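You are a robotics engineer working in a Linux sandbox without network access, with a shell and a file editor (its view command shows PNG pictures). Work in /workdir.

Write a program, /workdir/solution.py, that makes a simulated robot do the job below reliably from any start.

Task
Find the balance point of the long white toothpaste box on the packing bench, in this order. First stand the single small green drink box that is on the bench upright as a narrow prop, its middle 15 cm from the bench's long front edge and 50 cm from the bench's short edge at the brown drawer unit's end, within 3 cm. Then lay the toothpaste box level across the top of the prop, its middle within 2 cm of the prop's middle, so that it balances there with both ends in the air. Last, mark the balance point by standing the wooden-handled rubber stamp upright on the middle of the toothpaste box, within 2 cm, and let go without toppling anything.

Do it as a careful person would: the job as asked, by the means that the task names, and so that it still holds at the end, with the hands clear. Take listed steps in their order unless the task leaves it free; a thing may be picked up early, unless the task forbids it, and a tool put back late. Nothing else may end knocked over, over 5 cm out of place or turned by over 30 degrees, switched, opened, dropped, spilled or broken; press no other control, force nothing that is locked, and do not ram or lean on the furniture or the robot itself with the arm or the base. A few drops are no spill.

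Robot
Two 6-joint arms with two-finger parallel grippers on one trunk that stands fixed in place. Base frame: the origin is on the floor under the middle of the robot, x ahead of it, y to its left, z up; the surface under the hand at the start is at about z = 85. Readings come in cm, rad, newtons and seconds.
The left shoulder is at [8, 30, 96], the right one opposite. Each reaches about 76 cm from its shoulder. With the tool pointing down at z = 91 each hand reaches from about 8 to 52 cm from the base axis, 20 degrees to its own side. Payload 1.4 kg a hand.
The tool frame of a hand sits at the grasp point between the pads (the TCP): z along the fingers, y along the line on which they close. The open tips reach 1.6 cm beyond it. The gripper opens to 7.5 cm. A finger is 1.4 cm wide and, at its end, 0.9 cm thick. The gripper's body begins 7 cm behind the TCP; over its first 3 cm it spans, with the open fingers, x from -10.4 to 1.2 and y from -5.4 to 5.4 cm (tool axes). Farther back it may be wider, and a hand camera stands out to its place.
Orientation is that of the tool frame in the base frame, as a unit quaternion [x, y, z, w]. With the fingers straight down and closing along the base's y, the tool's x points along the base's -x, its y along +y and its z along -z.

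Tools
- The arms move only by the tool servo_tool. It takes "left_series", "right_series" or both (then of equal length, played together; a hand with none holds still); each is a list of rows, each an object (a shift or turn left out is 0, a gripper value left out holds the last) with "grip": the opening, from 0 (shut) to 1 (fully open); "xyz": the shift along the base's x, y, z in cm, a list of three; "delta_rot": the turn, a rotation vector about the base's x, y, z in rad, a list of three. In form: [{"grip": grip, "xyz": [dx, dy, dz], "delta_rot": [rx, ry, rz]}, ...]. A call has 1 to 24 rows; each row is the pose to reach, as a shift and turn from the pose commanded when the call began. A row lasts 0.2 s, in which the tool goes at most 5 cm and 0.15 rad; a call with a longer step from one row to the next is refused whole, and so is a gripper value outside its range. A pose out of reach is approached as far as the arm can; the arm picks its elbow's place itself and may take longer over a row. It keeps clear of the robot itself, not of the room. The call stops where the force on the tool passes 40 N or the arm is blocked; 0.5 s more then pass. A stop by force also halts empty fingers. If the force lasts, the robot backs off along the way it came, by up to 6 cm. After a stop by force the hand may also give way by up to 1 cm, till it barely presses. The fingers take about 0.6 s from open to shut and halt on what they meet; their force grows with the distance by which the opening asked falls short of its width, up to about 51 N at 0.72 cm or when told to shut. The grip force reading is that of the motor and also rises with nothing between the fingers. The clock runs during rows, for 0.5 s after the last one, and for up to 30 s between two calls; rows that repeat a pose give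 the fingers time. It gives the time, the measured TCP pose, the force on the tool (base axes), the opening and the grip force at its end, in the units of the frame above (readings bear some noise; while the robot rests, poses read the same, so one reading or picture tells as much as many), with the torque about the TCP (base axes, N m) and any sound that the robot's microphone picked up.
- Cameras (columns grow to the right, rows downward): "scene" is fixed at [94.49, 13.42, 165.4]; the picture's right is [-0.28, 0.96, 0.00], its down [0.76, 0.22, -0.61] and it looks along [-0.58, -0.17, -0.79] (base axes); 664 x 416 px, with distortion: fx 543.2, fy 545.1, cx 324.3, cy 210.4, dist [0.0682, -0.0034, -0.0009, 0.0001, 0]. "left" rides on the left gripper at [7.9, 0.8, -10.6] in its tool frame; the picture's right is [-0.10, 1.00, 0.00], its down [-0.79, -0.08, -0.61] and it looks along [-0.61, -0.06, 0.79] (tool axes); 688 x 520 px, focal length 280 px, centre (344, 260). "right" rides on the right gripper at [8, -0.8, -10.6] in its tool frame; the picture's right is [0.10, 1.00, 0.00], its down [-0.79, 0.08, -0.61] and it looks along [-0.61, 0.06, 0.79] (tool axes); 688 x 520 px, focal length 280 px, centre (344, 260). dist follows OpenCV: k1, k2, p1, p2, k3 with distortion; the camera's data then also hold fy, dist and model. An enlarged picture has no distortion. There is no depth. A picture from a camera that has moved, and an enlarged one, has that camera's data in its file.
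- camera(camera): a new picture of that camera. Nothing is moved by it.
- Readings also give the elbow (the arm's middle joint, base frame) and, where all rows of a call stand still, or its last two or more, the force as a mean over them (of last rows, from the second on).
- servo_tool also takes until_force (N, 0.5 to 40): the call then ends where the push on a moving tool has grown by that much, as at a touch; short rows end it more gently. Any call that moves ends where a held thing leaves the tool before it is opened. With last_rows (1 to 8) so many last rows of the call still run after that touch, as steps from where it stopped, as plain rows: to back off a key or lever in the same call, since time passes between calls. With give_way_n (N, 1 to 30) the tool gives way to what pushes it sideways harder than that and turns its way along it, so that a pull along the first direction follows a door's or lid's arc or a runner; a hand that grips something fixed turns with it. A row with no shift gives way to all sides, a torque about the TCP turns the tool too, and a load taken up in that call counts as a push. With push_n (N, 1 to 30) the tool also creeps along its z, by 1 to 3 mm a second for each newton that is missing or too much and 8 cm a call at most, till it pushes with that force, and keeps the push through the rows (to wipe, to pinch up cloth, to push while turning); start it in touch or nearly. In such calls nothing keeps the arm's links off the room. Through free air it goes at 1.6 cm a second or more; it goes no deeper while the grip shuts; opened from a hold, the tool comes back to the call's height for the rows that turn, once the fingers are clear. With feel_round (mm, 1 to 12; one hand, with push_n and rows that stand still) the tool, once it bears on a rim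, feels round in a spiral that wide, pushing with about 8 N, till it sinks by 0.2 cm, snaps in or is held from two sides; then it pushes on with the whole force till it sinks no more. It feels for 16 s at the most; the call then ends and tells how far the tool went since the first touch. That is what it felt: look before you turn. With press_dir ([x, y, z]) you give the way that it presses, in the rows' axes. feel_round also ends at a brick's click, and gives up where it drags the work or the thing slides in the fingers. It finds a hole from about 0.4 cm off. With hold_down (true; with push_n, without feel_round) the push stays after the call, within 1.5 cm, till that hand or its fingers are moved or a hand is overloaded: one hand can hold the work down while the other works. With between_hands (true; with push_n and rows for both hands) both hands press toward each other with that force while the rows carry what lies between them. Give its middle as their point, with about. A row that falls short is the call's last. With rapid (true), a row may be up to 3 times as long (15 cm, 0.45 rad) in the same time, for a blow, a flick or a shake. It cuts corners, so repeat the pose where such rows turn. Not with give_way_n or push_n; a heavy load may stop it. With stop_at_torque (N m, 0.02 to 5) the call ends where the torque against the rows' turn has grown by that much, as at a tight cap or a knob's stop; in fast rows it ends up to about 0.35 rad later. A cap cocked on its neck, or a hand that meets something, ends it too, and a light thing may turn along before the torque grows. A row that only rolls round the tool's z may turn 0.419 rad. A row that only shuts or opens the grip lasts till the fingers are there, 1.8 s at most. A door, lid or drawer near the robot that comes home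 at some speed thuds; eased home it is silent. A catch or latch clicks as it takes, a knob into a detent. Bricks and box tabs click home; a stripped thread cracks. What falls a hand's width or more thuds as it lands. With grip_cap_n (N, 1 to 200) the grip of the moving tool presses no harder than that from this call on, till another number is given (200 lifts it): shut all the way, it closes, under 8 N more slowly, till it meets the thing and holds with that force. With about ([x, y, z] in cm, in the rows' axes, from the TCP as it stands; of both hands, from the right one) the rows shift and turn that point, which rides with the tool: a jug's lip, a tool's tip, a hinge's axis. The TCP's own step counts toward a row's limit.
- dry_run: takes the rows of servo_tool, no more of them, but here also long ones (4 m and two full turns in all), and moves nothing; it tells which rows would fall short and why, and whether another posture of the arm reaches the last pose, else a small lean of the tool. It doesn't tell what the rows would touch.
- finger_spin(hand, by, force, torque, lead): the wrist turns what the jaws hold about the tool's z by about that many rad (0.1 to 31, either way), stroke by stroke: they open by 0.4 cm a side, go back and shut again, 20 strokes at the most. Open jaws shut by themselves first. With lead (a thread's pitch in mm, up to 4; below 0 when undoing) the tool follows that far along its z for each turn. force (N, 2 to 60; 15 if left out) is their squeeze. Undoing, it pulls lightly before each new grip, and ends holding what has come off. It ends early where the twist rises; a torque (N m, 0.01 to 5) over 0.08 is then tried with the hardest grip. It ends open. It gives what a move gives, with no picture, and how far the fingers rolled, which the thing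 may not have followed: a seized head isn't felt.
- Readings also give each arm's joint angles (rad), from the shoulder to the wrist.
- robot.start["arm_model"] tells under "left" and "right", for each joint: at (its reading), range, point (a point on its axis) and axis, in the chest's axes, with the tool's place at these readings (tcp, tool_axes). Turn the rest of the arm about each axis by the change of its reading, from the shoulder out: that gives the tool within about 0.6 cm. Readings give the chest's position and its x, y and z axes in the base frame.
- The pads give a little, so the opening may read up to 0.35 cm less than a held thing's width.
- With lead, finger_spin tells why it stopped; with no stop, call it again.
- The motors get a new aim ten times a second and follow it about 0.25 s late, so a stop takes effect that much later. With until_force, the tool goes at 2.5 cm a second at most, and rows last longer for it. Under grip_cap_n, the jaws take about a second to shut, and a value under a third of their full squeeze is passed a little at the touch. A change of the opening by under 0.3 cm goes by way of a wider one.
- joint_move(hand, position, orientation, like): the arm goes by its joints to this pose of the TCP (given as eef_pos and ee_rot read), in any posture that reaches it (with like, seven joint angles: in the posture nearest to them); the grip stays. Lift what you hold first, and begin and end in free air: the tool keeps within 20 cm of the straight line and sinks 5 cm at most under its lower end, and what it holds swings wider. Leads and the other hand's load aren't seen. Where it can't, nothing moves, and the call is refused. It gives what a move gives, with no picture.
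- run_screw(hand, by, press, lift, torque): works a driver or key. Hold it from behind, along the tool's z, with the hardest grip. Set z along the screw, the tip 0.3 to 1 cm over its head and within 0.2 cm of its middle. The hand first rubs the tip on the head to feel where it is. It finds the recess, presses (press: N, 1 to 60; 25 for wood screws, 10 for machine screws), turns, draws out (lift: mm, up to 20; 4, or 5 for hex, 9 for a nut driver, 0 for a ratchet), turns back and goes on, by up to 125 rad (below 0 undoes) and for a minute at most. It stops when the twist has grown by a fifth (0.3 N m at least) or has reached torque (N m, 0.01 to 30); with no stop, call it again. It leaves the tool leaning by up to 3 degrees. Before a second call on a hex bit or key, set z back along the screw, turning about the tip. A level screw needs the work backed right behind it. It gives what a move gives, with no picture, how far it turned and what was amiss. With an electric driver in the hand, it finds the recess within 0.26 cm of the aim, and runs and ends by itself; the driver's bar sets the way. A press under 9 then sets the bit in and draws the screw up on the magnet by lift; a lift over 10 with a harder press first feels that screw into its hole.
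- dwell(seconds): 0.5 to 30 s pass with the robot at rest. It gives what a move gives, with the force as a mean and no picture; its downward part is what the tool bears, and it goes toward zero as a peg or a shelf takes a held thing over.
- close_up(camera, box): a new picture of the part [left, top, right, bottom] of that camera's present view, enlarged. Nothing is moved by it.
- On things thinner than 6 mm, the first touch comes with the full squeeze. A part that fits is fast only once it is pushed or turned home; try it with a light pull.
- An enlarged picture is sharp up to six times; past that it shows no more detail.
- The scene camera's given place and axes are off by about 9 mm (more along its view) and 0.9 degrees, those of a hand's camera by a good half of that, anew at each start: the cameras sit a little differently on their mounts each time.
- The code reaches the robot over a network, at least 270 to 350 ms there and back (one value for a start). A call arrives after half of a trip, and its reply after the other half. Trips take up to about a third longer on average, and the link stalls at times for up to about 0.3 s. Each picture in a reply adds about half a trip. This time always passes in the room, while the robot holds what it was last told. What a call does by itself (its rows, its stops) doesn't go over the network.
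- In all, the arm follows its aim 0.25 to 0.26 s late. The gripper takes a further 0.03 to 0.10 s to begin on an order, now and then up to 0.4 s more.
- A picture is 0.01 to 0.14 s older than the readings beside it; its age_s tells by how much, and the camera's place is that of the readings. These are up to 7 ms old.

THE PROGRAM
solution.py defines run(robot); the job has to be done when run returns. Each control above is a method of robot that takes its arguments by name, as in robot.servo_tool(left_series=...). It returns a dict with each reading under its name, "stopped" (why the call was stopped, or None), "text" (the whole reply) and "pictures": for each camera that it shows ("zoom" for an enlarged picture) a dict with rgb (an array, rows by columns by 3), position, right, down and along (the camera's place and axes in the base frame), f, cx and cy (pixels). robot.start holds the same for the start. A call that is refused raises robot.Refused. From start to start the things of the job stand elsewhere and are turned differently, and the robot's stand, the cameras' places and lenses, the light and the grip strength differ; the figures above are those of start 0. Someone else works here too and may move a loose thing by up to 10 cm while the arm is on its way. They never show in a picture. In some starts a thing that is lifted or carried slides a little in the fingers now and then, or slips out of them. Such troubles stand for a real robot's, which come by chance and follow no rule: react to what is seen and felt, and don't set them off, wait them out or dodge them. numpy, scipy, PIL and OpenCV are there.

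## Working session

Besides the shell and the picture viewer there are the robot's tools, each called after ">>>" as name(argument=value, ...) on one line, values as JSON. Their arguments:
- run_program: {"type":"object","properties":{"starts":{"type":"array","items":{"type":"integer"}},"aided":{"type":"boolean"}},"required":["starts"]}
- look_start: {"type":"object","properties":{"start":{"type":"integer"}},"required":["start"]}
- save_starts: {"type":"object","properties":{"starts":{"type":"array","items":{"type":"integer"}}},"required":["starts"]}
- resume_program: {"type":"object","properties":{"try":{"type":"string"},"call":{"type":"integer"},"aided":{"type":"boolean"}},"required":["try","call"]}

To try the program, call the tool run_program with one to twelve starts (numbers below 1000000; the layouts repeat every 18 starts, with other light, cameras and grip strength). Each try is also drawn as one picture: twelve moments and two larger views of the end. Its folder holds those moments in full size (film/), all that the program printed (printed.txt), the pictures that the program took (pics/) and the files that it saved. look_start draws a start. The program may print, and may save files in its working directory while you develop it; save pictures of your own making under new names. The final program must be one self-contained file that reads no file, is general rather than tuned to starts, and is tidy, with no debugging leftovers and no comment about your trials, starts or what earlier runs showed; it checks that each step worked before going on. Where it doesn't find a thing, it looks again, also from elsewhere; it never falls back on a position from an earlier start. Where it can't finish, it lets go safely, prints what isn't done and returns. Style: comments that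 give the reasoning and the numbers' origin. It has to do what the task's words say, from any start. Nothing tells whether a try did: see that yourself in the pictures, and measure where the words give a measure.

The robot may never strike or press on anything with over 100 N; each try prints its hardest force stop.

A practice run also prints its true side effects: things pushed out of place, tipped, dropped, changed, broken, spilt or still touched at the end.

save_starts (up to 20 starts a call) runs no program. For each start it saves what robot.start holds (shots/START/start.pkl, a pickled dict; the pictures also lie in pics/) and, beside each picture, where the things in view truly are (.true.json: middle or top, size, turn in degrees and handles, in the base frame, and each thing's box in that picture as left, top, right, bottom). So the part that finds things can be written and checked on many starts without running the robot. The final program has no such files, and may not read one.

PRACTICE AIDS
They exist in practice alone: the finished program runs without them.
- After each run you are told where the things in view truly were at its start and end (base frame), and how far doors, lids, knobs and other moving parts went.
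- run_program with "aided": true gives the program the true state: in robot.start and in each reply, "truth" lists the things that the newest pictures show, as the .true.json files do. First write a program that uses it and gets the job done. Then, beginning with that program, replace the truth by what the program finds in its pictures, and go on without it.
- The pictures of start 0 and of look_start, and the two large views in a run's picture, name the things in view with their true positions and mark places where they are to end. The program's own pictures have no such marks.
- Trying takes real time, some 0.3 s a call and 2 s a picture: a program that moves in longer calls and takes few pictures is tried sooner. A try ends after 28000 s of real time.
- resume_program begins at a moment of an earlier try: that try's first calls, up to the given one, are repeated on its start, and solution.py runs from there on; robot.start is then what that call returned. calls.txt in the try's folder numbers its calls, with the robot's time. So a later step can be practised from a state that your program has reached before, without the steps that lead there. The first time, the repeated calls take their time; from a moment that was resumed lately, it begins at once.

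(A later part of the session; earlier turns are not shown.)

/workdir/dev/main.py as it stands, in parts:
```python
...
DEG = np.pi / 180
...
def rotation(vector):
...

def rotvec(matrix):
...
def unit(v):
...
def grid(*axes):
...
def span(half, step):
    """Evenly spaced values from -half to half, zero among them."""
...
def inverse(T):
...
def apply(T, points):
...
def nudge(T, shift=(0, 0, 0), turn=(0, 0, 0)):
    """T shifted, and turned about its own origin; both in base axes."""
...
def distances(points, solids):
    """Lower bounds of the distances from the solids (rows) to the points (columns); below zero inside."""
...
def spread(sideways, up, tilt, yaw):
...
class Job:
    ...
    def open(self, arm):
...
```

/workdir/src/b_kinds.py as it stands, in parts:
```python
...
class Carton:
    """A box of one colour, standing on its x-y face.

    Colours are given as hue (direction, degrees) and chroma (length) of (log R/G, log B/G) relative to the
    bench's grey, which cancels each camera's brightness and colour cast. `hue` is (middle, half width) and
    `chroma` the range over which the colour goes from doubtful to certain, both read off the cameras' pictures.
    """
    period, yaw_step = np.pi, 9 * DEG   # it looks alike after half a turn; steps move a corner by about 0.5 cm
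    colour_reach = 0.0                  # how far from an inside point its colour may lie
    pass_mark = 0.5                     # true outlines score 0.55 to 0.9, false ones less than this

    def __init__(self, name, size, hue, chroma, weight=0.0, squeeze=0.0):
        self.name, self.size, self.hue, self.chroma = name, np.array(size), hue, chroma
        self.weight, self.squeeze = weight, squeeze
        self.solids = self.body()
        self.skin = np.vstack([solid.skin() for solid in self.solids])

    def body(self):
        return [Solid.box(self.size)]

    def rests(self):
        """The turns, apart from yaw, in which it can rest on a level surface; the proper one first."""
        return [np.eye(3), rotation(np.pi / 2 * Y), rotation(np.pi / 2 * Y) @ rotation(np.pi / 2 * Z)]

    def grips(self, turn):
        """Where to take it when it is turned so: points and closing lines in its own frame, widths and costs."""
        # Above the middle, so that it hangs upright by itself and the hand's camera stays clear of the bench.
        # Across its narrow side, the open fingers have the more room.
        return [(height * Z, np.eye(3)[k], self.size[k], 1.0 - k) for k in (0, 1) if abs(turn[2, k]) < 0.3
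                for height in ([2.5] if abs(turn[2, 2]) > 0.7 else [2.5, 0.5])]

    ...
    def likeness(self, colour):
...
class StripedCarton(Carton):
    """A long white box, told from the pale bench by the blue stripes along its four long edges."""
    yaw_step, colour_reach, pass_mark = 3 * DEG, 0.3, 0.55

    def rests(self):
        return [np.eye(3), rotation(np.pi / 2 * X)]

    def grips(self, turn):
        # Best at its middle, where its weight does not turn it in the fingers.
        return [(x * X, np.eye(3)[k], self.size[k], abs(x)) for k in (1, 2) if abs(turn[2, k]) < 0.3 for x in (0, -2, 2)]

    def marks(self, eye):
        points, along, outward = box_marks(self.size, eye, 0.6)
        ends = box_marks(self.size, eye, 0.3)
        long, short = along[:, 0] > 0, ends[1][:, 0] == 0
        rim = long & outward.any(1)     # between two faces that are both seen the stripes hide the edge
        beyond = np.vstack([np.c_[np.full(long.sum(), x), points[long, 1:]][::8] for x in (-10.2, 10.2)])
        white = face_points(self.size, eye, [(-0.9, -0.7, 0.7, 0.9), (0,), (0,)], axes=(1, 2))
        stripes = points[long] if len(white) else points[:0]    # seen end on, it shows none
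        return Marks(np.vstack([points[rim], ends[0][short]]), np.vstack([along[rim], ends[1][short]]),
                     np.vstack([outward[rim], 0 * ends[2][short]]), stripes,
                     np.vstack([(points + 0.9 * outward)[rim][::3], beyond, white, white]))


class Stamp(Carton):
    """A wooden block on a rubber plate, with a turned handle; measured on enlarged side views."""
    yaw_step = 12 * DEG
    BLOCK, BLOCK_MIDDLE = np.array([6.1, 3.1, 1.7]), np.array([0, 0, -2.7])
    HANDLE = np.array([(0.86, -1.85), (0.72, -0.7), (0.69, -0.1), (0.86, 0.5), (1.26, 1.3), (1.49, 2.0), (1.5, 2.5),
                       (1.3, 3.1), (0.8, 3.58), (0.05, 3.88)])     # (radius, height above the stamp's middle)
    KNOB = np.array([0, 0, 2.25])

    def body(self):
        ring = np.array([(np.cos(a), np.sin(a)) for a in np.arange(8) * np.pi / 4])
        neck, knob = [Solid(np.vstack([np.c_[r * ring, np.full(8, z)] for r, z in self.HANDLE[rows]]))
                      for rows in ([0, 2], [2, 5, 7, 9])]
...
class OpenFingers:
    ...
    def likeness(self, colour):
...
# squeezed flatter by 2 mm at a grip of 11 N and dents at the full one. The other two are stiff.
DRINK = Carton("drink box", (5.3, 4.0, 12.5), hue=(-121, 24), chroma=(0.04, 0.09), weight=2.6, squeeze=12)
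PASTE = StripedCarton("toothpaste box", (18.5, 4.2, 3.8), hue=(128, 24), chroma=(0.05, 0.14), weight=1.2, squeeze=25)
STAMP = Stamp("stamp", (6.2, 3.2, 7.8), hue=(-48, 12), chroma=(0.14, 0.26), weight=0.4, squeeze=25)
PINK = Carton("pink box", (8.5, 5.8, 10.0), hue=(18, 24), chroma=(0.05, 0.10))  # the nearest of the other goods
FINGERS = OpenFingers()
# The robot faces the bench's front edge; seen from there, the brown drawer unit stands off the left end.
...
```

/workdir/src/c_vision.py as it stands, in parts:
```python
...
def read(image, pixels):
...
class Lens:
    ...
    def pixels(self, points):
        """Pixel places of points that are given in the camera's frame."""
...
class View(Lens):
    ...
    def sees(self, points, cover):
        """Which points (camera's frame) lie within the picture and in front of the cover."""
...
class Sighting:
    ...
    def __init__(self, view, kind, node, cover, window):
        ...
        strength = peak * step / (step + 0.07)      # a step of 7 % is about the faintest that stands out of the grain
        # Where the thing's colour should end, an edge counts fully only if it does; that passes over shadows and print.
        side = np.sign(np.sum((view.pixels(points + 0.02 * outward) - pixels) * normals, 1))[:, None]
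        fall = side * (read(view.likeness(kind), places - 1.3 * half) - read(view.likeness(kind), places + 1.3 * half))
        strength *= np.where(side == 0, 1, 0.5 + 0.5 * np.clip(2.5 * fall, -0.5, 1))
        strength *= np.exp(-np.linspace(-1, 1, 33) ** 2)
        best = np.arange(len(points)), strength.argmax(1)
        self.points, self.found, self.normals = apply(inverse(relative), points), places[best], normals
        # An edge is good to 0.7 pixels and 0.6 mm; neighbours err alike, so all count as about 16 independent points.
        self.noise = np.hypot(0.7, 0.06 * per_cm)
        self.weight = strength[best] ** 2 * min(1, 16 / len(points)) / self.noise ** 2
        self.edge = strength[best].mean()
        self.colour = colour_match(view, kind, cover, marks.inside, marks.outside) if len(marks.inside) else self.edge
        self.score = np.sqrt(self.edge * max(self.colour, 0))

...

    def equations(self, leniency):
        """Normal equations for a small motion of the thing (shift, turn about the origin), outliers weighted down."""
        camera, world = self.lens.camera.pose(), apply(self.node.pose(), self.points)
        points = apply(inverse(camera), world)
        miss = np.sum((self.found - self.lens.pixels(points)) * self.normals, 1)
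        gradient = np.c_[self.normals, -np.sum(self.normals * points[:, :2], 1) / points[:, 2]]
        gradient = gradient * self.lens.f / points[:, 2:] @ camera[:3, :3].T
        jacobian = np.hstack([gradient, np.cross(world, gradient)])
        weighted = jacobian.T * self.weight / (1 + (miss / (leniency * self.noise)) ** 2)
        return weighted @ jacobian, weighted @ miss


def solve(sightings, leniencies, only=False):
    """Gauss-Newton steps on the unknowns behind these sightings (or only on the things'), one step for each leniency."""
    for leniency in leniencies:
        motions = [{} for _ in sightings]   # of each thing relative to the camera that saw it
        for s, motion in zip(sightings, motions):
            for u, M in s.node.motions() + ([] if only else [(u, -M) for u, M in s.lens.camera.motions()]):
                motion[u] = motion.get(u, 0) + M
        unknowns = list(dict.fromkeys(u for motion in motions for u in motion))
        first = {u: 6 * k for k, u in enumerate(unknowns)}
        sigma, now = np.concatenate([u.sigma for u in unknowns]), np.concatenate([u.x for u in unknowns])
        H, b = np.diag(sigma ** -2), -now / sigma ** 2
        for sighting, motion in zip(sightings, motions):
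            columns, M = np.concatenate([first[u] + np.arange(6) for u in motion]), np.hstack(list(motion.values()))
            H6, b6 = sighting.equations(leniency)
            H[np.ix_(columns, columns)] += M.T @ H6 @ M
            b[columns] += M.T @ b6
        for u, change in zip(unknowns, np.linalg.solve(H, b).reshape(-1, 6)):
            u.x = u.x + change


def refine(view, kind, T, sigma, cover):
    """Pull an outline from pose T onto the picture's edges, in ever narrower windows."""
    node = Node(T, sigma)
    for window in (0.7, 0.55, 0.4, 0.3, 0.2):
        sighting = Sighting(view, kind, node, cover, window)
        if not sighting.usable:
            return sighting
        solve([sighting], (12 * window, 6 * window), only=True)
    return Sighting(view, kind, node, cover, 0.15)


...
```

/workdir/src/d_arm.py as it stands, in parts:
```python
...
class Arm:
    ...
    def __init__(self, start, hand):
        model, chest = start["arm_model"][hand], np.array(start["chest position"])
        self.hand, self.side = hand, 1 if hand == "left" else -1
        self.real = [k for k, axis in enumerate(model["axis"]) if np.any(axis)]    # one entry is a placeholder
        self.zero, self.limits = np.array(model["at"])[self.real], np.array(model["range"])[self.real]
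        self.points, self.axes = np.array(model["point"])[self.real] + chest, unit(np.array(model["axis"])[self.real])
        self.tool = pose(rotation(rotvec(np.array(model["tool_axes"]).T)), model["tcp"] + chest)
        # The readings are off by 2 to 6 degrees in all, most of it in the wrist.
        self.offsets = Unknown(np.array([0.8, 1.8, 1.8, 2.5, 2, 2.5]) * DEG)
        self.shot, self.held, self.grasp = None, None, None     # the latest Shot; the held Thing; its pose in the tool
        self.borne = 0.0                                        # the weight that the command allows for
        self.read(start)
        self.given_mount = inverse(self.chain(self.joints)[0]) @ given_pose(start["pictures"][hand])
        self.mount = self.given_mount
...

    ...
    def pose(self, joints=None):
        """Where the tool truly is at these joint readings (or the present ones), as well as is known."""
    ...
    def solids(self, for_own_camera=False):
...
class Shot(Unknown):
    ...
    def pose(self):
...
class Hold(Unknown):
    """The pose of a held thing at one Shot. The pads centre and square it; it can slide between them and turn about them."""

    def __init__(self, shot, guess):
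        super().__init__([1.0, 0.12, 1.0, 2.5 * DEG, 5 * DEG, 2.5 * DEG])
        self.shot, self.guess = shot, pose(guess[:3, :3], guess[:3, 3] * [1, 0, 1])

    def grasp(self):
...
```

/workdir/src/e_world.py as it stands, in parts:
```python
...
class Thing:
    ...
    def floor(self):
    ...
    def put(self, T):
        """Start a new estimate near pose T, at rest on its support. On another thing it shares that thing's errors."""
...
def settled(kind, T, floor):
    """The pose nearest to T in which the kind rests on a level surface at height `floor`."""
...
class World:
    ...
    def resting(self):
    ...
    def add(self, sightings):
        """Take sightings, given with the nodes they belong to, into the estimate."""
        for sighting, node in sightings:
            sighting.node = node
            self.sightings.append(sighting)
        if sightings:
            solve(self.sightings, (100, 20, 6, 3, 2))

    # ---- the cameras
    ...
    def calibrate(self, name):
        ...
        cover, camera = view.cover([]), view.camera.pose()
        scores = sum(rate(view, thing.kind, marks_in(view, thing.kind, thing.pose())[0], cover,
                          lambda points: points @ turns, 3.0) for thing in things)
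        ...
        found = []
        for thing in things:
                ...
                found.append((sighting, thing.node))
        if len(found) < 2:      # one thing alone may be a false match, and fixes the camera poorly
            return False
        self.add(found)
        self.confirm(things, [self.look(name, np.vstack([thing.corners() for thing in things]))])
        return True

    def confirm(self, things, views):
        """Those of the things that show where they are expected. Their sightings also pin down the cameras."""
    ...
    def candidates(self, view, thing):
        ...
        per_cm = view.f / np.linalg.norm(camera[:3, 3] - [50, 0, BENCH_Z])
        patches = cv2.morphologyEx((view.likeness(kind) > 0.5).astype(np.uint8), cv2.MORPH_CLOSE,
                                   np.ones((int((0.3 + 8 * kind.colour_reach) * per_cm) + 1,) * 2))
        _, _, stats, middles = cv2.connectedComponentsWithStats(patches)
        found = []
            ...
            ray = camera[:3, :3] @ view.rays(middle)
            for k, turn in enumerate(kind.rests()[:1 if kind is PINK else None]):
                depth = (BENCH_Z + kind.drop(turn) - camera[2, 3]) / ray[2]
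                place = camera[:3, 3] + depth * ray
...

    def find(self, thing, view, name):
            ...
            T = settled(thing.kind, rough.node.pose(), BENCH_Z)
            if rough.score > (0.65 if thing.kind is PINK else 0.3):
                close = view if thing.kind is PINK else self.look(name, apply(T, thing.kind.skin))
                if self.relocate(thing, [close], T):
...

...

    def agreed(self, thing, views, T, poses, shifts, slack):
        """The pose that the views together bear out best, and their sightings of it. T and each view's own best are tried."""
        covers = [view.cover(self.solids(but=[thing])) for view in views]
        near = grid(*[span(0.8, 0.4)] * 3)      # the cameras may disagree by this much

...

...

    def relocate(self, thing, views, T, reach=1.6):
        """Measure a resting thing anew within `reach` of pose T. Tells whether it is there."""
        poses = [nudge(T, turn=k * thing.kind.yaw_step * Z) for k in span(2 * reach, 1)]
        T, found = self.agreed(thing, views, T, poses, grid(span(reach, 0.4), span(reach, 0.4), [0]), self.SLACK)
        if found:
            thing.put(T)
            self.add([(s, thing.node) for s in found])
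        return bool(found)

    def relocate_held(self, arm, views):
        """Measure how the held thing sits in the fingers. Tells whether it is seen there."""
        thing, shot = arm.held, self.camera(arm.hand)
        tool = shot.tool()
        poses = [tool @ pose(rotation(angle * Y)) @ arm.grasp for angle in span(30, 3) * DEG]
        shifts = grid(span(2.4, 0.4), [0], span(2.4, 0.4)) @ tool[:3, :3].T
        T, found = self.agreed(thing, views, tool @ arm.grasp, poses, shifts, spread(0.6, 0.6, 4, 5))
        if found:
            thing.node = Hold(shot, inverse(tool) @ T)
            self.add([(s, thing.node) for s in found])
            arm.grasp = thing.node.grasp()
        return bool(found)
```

View /workdir/view/ov.png

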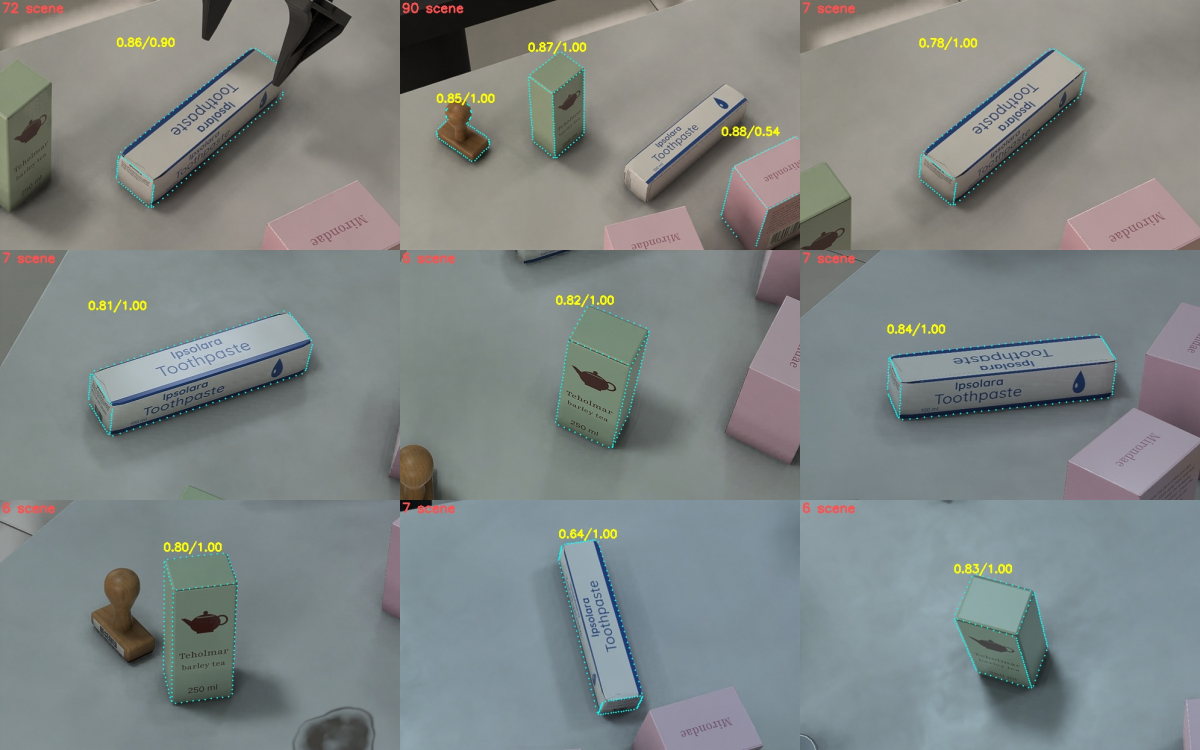

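```bash
cd /workdir; cp -r src /workdir/dev/src_v1; python - <<'E'
import re
def sub(path, old, new):
    s = open(path).read(); assert s.count(old) == 1, (path, s.count(old), old[:60]); open(path, 'w').write(s.replace(old, new))
K, V, A, W = 'src/b_kinds.py', 'src/c_vision.py', 'src/d_arm.py', 'src/e_world.py'

sub(K, '''    period, yaw_step = np.pi, 9 * DEG   # it looks alike after half a turn; steps move a corner by about 0.5 cm
    colour_reach = 0.0                  # how far from an inside point its colour may lie
    pass_mark = 0.5                     # true outlines score 0.55 to 0.9, false ones less than this

    def __init__(self, name, size, hue, chroma, weight=0.0, squeeze=0.0):
        self.name, self.size, self.hue, self.chroma = name, np.array(size), hue, chroma
        self.weight, self.squeeze = weight, squeeze
''', '''    yaw_step = 9 * DEG      # a step of the search moves a corner by about 0.5 cm
    colour_reach = 0.0      # how far from an inside point its colour may lie
    play = 1.5 * DEG        # how far from square it may sit between the pads

    def __init__(self, name, size, hue, chroma, pass_mark, weight=0.0, squeeze=0.0, emblem=None):
        self.name, self.size, self.hue, self.chroma, self.pass_mark = name, np.array(size), hue, chroma, pass_mark
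        self.weight, self.squeeze, self.emblem = weight, squeeze, emblem
''')
sub(K, '''    `chroma` the range over which the colour goes from doubtful to certain, both read off the cameras' pictures.
''', '''    `chroma` the range over which the colour goes from doubtful to certain, both read off the cameras' pictures.
    An outline is believed if it scores above `pass_mark`. `emblem` is the place of a dark print on the +y face;
    it is repeated on the -y face, and tells which way up the box is.
''')
sub(K, '''    def grips(self, turn):
        """Where to take''', '''    def lookalikes(self):
        """The turns about its own axes that leave its outline much the same, but not which way is up."""
        return [rotation(np.pi * Y)]

    def grips(self, turn):
        """Where to take''')
sub(K, '''    yaw_step, colour_reach, pass_mark = 3 * DEG, 0.3, 0.55

    def rests(self):
        return [np.eye(3), rotation(np.pi / 2 * X)]

    def grips(self, turn):
        # Best at its middle, where its weight does not turn it in the fingers.
        return [(x * X, np.eye(3)[k], self.size[k], abs(x)) for k in (1, 2) if abs(turn[2, k]) < 0.3 for x in (0, -2, 2)]
''', '''    yaw_step, colour_reach = 3 * DEG, 0.3

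    def rests(self):
        return [np.eye(3), rotation(np.pi / 2 * X)]

    def lookalikes(self):
        return [rotation(k * np.pi / 2 * X) for k in (1, 2, 3)]

    def grips(self, turn):
        # Best at its middle, where its weight does not turn it in the fingers.
        return [(x * X, np.eye(3)[k], self.size[k], abs(x)) for k in (1, 2) if abs(turn[2, k]) < 0.3
                for x in (0, -2, 2, -5.5, 5.5)]
''')
sub(K, "    yaw_step = 12 * DEG\n", "    yaw_step, play = 12 * DEG, 3 * DEG\n")
sub(K, '''DRINK = Carton("drink box", (5.3, 4.0, 12.5), hue=(-121, 24), chroma=(0.04, 0.09), weight=2.6, squeeze=12)
PASTE = StripedCarton("toothpaste box", (18.5, 4.2, 3.8), hue=(128, 24), chroma=(0.05, 0.14), weight=1.2, squeeze=25)
STAMP = Stamp("stamp", (6.2, 3.2, 7.8), hue=(-48, 12), chroma=(0.14, 0.26), weight=0.4, squeeze=25)
PINK = Carton("pink box", (8.5, 5.8, 10.0), hue=(18, 24), chroma=(0.05, 0.10))  # the nearest of the other goods
''', '''DRINK = Carton("drink box", (5.3, 4.0, 12.5), hue=(-121, 24), chroma=(0.04, 0.09), pass_mark=0.5,
               weight=2.6, squeeze=12, emblem=(0, 2.0, 2.2))
PASTE = StripedCarton("toothpaste box", (18.5, 4.2, 3.8), hue=(128, 24), chroma=(0.05, 0.14), pass_mark=0.55,
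                      weight=1.2, squeeze=25, emblem=(-6.6, 2.1, -0.2))
STAMP = Stamp("stamp", (6.2, 3.2, 7.8), hue=(-48, 12), chroma=(0.14, 0.26), pass_mark=0.5, weight=0.4, squeeze=25)
# The nearest of the other goods. Two of them stand side by side, and an outline across both can score 0.6.
PINK = Carton("pink box", (8.5, 5.8, 10.0), hue=(18, 24), chroma=(0.05, 0.10), pass_mark=0.68)
''')

sub(V, '''        # An edge is good to 0.7 pixels and 0.6 mm; neighbours err alike, so all count as about 16 independent points.
        self.noise = np.hypot(0.7, 0.06 * per_cm)
''', '''        # An edge is good to 0.7 pixels and 0.6 mm, a rounded fold or bulging end to 1.5 mm. Neighbouring points
        # err alike, so all together count as about 16 independent ones.
        self.noise = np.hypot(0.7, np.where(outward.any(1), 0.06, 0.15) * per_cm)
''')
sub(V, '''    def equations(self, leniency):
        """Normal equations for a small motion of the thing (shift, turn about the origin), outliers weighted down."""
        camera, world = self.lens.camera.pose(), apply(self.node.pose(), self.points)
''', '''    def equations(self, camera, T, leniency):
        """Normal equations for a small motion (shift, turn about the origin) from pose T; outliers are weighted down."""
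        world = apply(T, self.points)
''')
s = open(V).read(); a, b = s.index('def solve('), s.index('def refine(')
s = s[:a] + '''class Adjustment:
    """One Gauss-Newton step on the unknowns behind some sightings; with `fixed_cameras`, only on the things'."""

    def __init__(self, sightings, leniency, fixed_cameras=False):
        poses = {node: node.pose() for node in {node for s in sightings for node in (s.node, s.lens.camera)}}
        motions = {node: node.motions() for node in poses}
        relatives = [{} for _ in sightings]     # the motion of each thing relative to the camera that saw it
        for s, relative in zip(sightings, relatives):
            for u, M in motions[s.node] + ([] if fixed_cameras else [(u, -M) for u, M in motions[s.lens.camera]]):
                relative[u] = relative.get(u, 0) + M
        self.unknowns = list(dict.fromkeys(u for relative in relatives for u in relative))
        first = {u: 6 * k for k, u in enumerate(self.unknowns)}
        sigma, self.start = (np.concatenate(v) for v in zip(*[(u.sigma, u.x) for u in self.unknowns]))
        self.H, b, self.parts = np.diag(sigma ** -2), -self.start / sigma ** 2, []
        for s, relative in zip(sightings, relatives):
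            columns, M = np.concatenate([first[u] + np.arange(6) for u in relative]), np.hstack(list(relative.values()))
            H6, b6 = s.equations(poses[s.lens.camera], poses[s.node], leniency)
            self.H[np.ix_(columns, columns)] += M.T @ H6 @ M
            b[columns] += M.T @ b6
            self.parts.append((columns, M, H6, b6))
        self.step = np.linalg.solve(self.H, b)

    def take(self, share=1.0):
        for u, x in zip(self.unknowns, (self.start + share * self.step).reshape(-1, 6)):
            u.x = x

    def surprises(self, count):
        """For each of the last sightings, its chi-square against what all the others say; about 6 if it is sound."""
        covariance, result = np.linalg.inv(self.H), []
        for columns, M, H6, b6 in self.parts[-count:]:
            left = b6 - H6 @ M @ self.step[columns]
            scatter = H6 - H6 @ M @ covariance[np.ix_(columns, columns)] @ M.T @ H6
            result.append(left @ np.linalg.lstsq(scatter, left, rcond=1e-11)[0])
        return result


''' + s[b:]
s = s.replace("        solve([sighting], (12 * window, 6 * window), only=True)\n", "        for leniency in (12 * window, 6 * window):\n            Adjustment([sighting], leniency, fixed_cameras=True).take()\n")
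s = s.rstrip('\n') + '''


def emblem_shows(kind, T, views, covers):
    """How much darker (in log brightness) the places of the emblem are than those across their faces' middles."""
    patch, contrasts = grid(span(0.25, 0.25), [0], span(0.25, 0.25)) + kind.emblem, []
    for (view, cover), side in itertools.product(zip(views, covers), (-1, 1)):
        relative = inverse(view.camera.pose()) @ T
        points = apply(relative, np.array([patch * [side, side, 1], patch * [-side, side, -1]]))
        if -side * relative[:3, 1] @ unit(relative[:3, 3]) > 0.35 and view.sees(points, cover).all():
            dark, plain = read(view.colour, view.pixels(points))[..., 0].mean(1)
            contrasts.append(plain - dark)
    return np.mean(contrasts) if contrasts else 0.0
'''
open(V, 'w').write(s)

sub(A, '''        self.shot, self.held, self.grasp = None, None, None     # the latest Shot; the held Thing; its pose in the tool
        self.borne = 0.0                                        # the weight that the command allows for
''', '''        self.shot, self.held = None, None   # the latest Shot; the held Thing
        self.grasp, self.seat = None, None  # its pose in the tool as last measured, and as it sits square to the pads
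        self.borne = 0.0                    # the weight that the command allows for
''')
sub(A, '''    def __init__(self, shot, guess):
        super().__init__([1.0, 0.12, 1.0, 2.5 * DEG, 5 * DEG, 2.5 * DEG])
        self.shot, self.guess = shot, pose(guess[:3, :3], guess[:3, 3] * [1, 0, 1])
''', '''    def __init__(self, shot, seen):
        play, seat = shot.arm.held.kind.play, shot.arm.seat[:3, :3]
        super().__init__([1.0, 0.12, 1.0, play, 5 * DEG, play])
        self.shot, self.guess = shot, pose(rotation(rotvec(seen[:3, :3] @ seat.T) * Y) @ seat, seen[:3, 3] * [1, 0, 1])
''')

sub(W, '''        """Take sightings, given with the nodes they belong to, into the estimate."""
        for sighting, node in sightings:
            sighting.node = node
            self.sightings.append(sighting)
        if sightings:
            solve(self.sightings, (100, 20, 6, 3, 2))
''', '''        """Take sightings, given with their nodes, into the estimate. Gives the nodes of those that fit in."""
        for sighting, node in sightings:
            sighting.node = node
        new = [sighting for sighting, _ in sightings]
        while new:
            trial = Adjustment(self.sightings + new, 100)
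            trial.take()
            surprises = Adjustment(self.sightings + new, 100).surprises(len(new))
            # An outline that sits on the wrong edges can score well, but would bend the whole estimate.
            if max(surprises) < 45:
                self.sightings += new
                for leniency in (12, 4, 2):
                    Adjustment(self.sightings, leniency).take()
                break
            trial.take(0)
            del new[np.argmax(surprises)]
        return [sighting.node for sighting in new]
''')
sub(W, '''        if len(found) < 2:      # one thing alone may be a false match, and fixes the camera poorly
            return False
        self.add(found)
        self.confirm(''', '''        if len(found) < 2 or len(self.add(found)) < 2:  # one thing alone may be a false match
            return False
        self.confirm(''')
sub(W, '''        self.add(found)
        return [thing for thing in things if any(node is thing.node for _, node in found)]
''', '''        nodes = self.add(found)
        return [thing for thing in things if thing.node in nodes]
''')
sub(W, '''        patches = cv2.morphologyEx((view.likeness(kind) > 0.5).astype(np.uint8), cv2.MORPH_CLOSE,
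                                   np.ones((int((0.3 + 8 * kind.colour_reach) * per_cm) + 1,) * 2))
''', '''        alike = view.cover([solid for other in self.resting() if other.kind is kind for solid in other.solids()])
        unexplained = cv2.resize(alike, view.size.tolist(), interpolation=cv2.INTER_NEAREST) > 1e5
        patches = cv2.morphologyEx((unexplained & (view.likeness(kind) > 0.5)).astype(np.uint8), cv2.MORPH_CLOSE,
                                   np.ones((int((0.3 + 8 * kind.colour_reach) * per_cm) + 1,) * 2))
''')
sub(W, "            for k, turn in enumerate(kind.rests()[:1 if kind is PINK else None]):\n", "            # The pink boxes are never handled, and the toothpaste box has much the same outline on any side.\n            for k, turn in enumerate(kind.rests()[:1 if kind in (PINK, PASTE) else None]):\n")
sub(W, '''            if rough.score > (0.65 if thing.kind is PINK else 0.3):
''', '''            # Two things cannot be in one place, though one may lean on the other.
            if rough.score > 0.3 and distances(apply(T, thing.kind.skin), self.solids()).min() > -1:
''')
sub(W, '''    def agreed(self, thing, views, T, poses, shifts, slack):
        """The pose that the views together bear out best, and their sightings of it. T and each view's own best are tried."""
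        covers = [view.cover(self.solids(but=[thing])) for view in views]
''', '''    def agreed(self, kind, views, covers, T, poses, shifts, slack):
        """The pose that the views together bear out best, and their sightings of it. T and each view's own best are tried."""
''')
s = open(W).read(); a = s.index("        near = grid(*[span(0.8, 0.4)] * 3)"); b = s.index("    def relocate(self")
s = s[:a] + s[a:b].replace('thing.kind', 'kind') + '''    def relocate(self, thing, views, T, reach=1.6):
        """Measure a resting thing anew within `reach` of pose T. Tells whether it is there."""
        kind, covers = thing.kind, [view.cover(self.solids(but=[thing])) for view in views]

        def near(T):
            poses = [nudge(T, turn=k * kind.yaw_step * Z) for k in span(2 * reach, 1)]
            return self.agreed(kind, views, covers, T, poses, grid(span(reach, 0.4), span(reach, 0.4), [0]), self.SLACK)

        T, found = near(T)
        if found and kind.emblem:
            # The emblems are less than half as bright as their faces; print and glare make up to a fifth.
            options = [T @ pose(turn) for turn in kind.lookalikes() if (T[:3, :3] @ turn)[2, 2] > -0.7]
            shows = [emblem_shows(kind, option, views, covers) for option in options]
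            if options and max(shows) > max(0.35, emblem_shows(kind, T, views, covers) + 0.3):
                T, found = near(settled(kind, options[np.argmax(shows)], thing.floor()))
        if found:
            before = thing.node
            thing.put(T)
            if self.add([(s, thing.node) for s in found]):
                return True
            thing.node = before
        return False

    def relocate_held(self, arm, views):
        """Measure how the held thing sits in the fingers. Tells whether it is seen there."""
        thing, shot = arm.held, self.camera(arm.hand)
        tool, covers = shot.tool(), [view.cover(self.solids(but=[thing])) for view in views]
        poses = [tool @ pose(rotation(angle * Y)) @ arm.grasp for angle in span(30, 3) * DEG]
        shifts = grid(span(2.4, 0.4), [0], span(2.4, 0.4)) @ tool[:3, :3].T
        T, found = self.agreed(thing.kind, views, covers, tool @ arm.grasp, poses, shifts, spread(0.6, 0.6, 4, 5))
        hold = found and Hold(shot, inverse(tool) @ T)
        if not self.add([(s, hold) for s in found]):
            return False
        thing.node, arm.grasp = hold, hold.grasp()
        return True
'''
open(W, 'w').write(s)
E
grep -n "period" src/*.py
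```

```text
src/e_world.py:233:                    period = 2 * np.pi if k and kind is STAMP else np.pi
src/e_world.py:234:                    poses = [pose(rotation(yaw * Z) @ turn, place) for yaw in np.arange(0, period, kind.yaw_step)]
```

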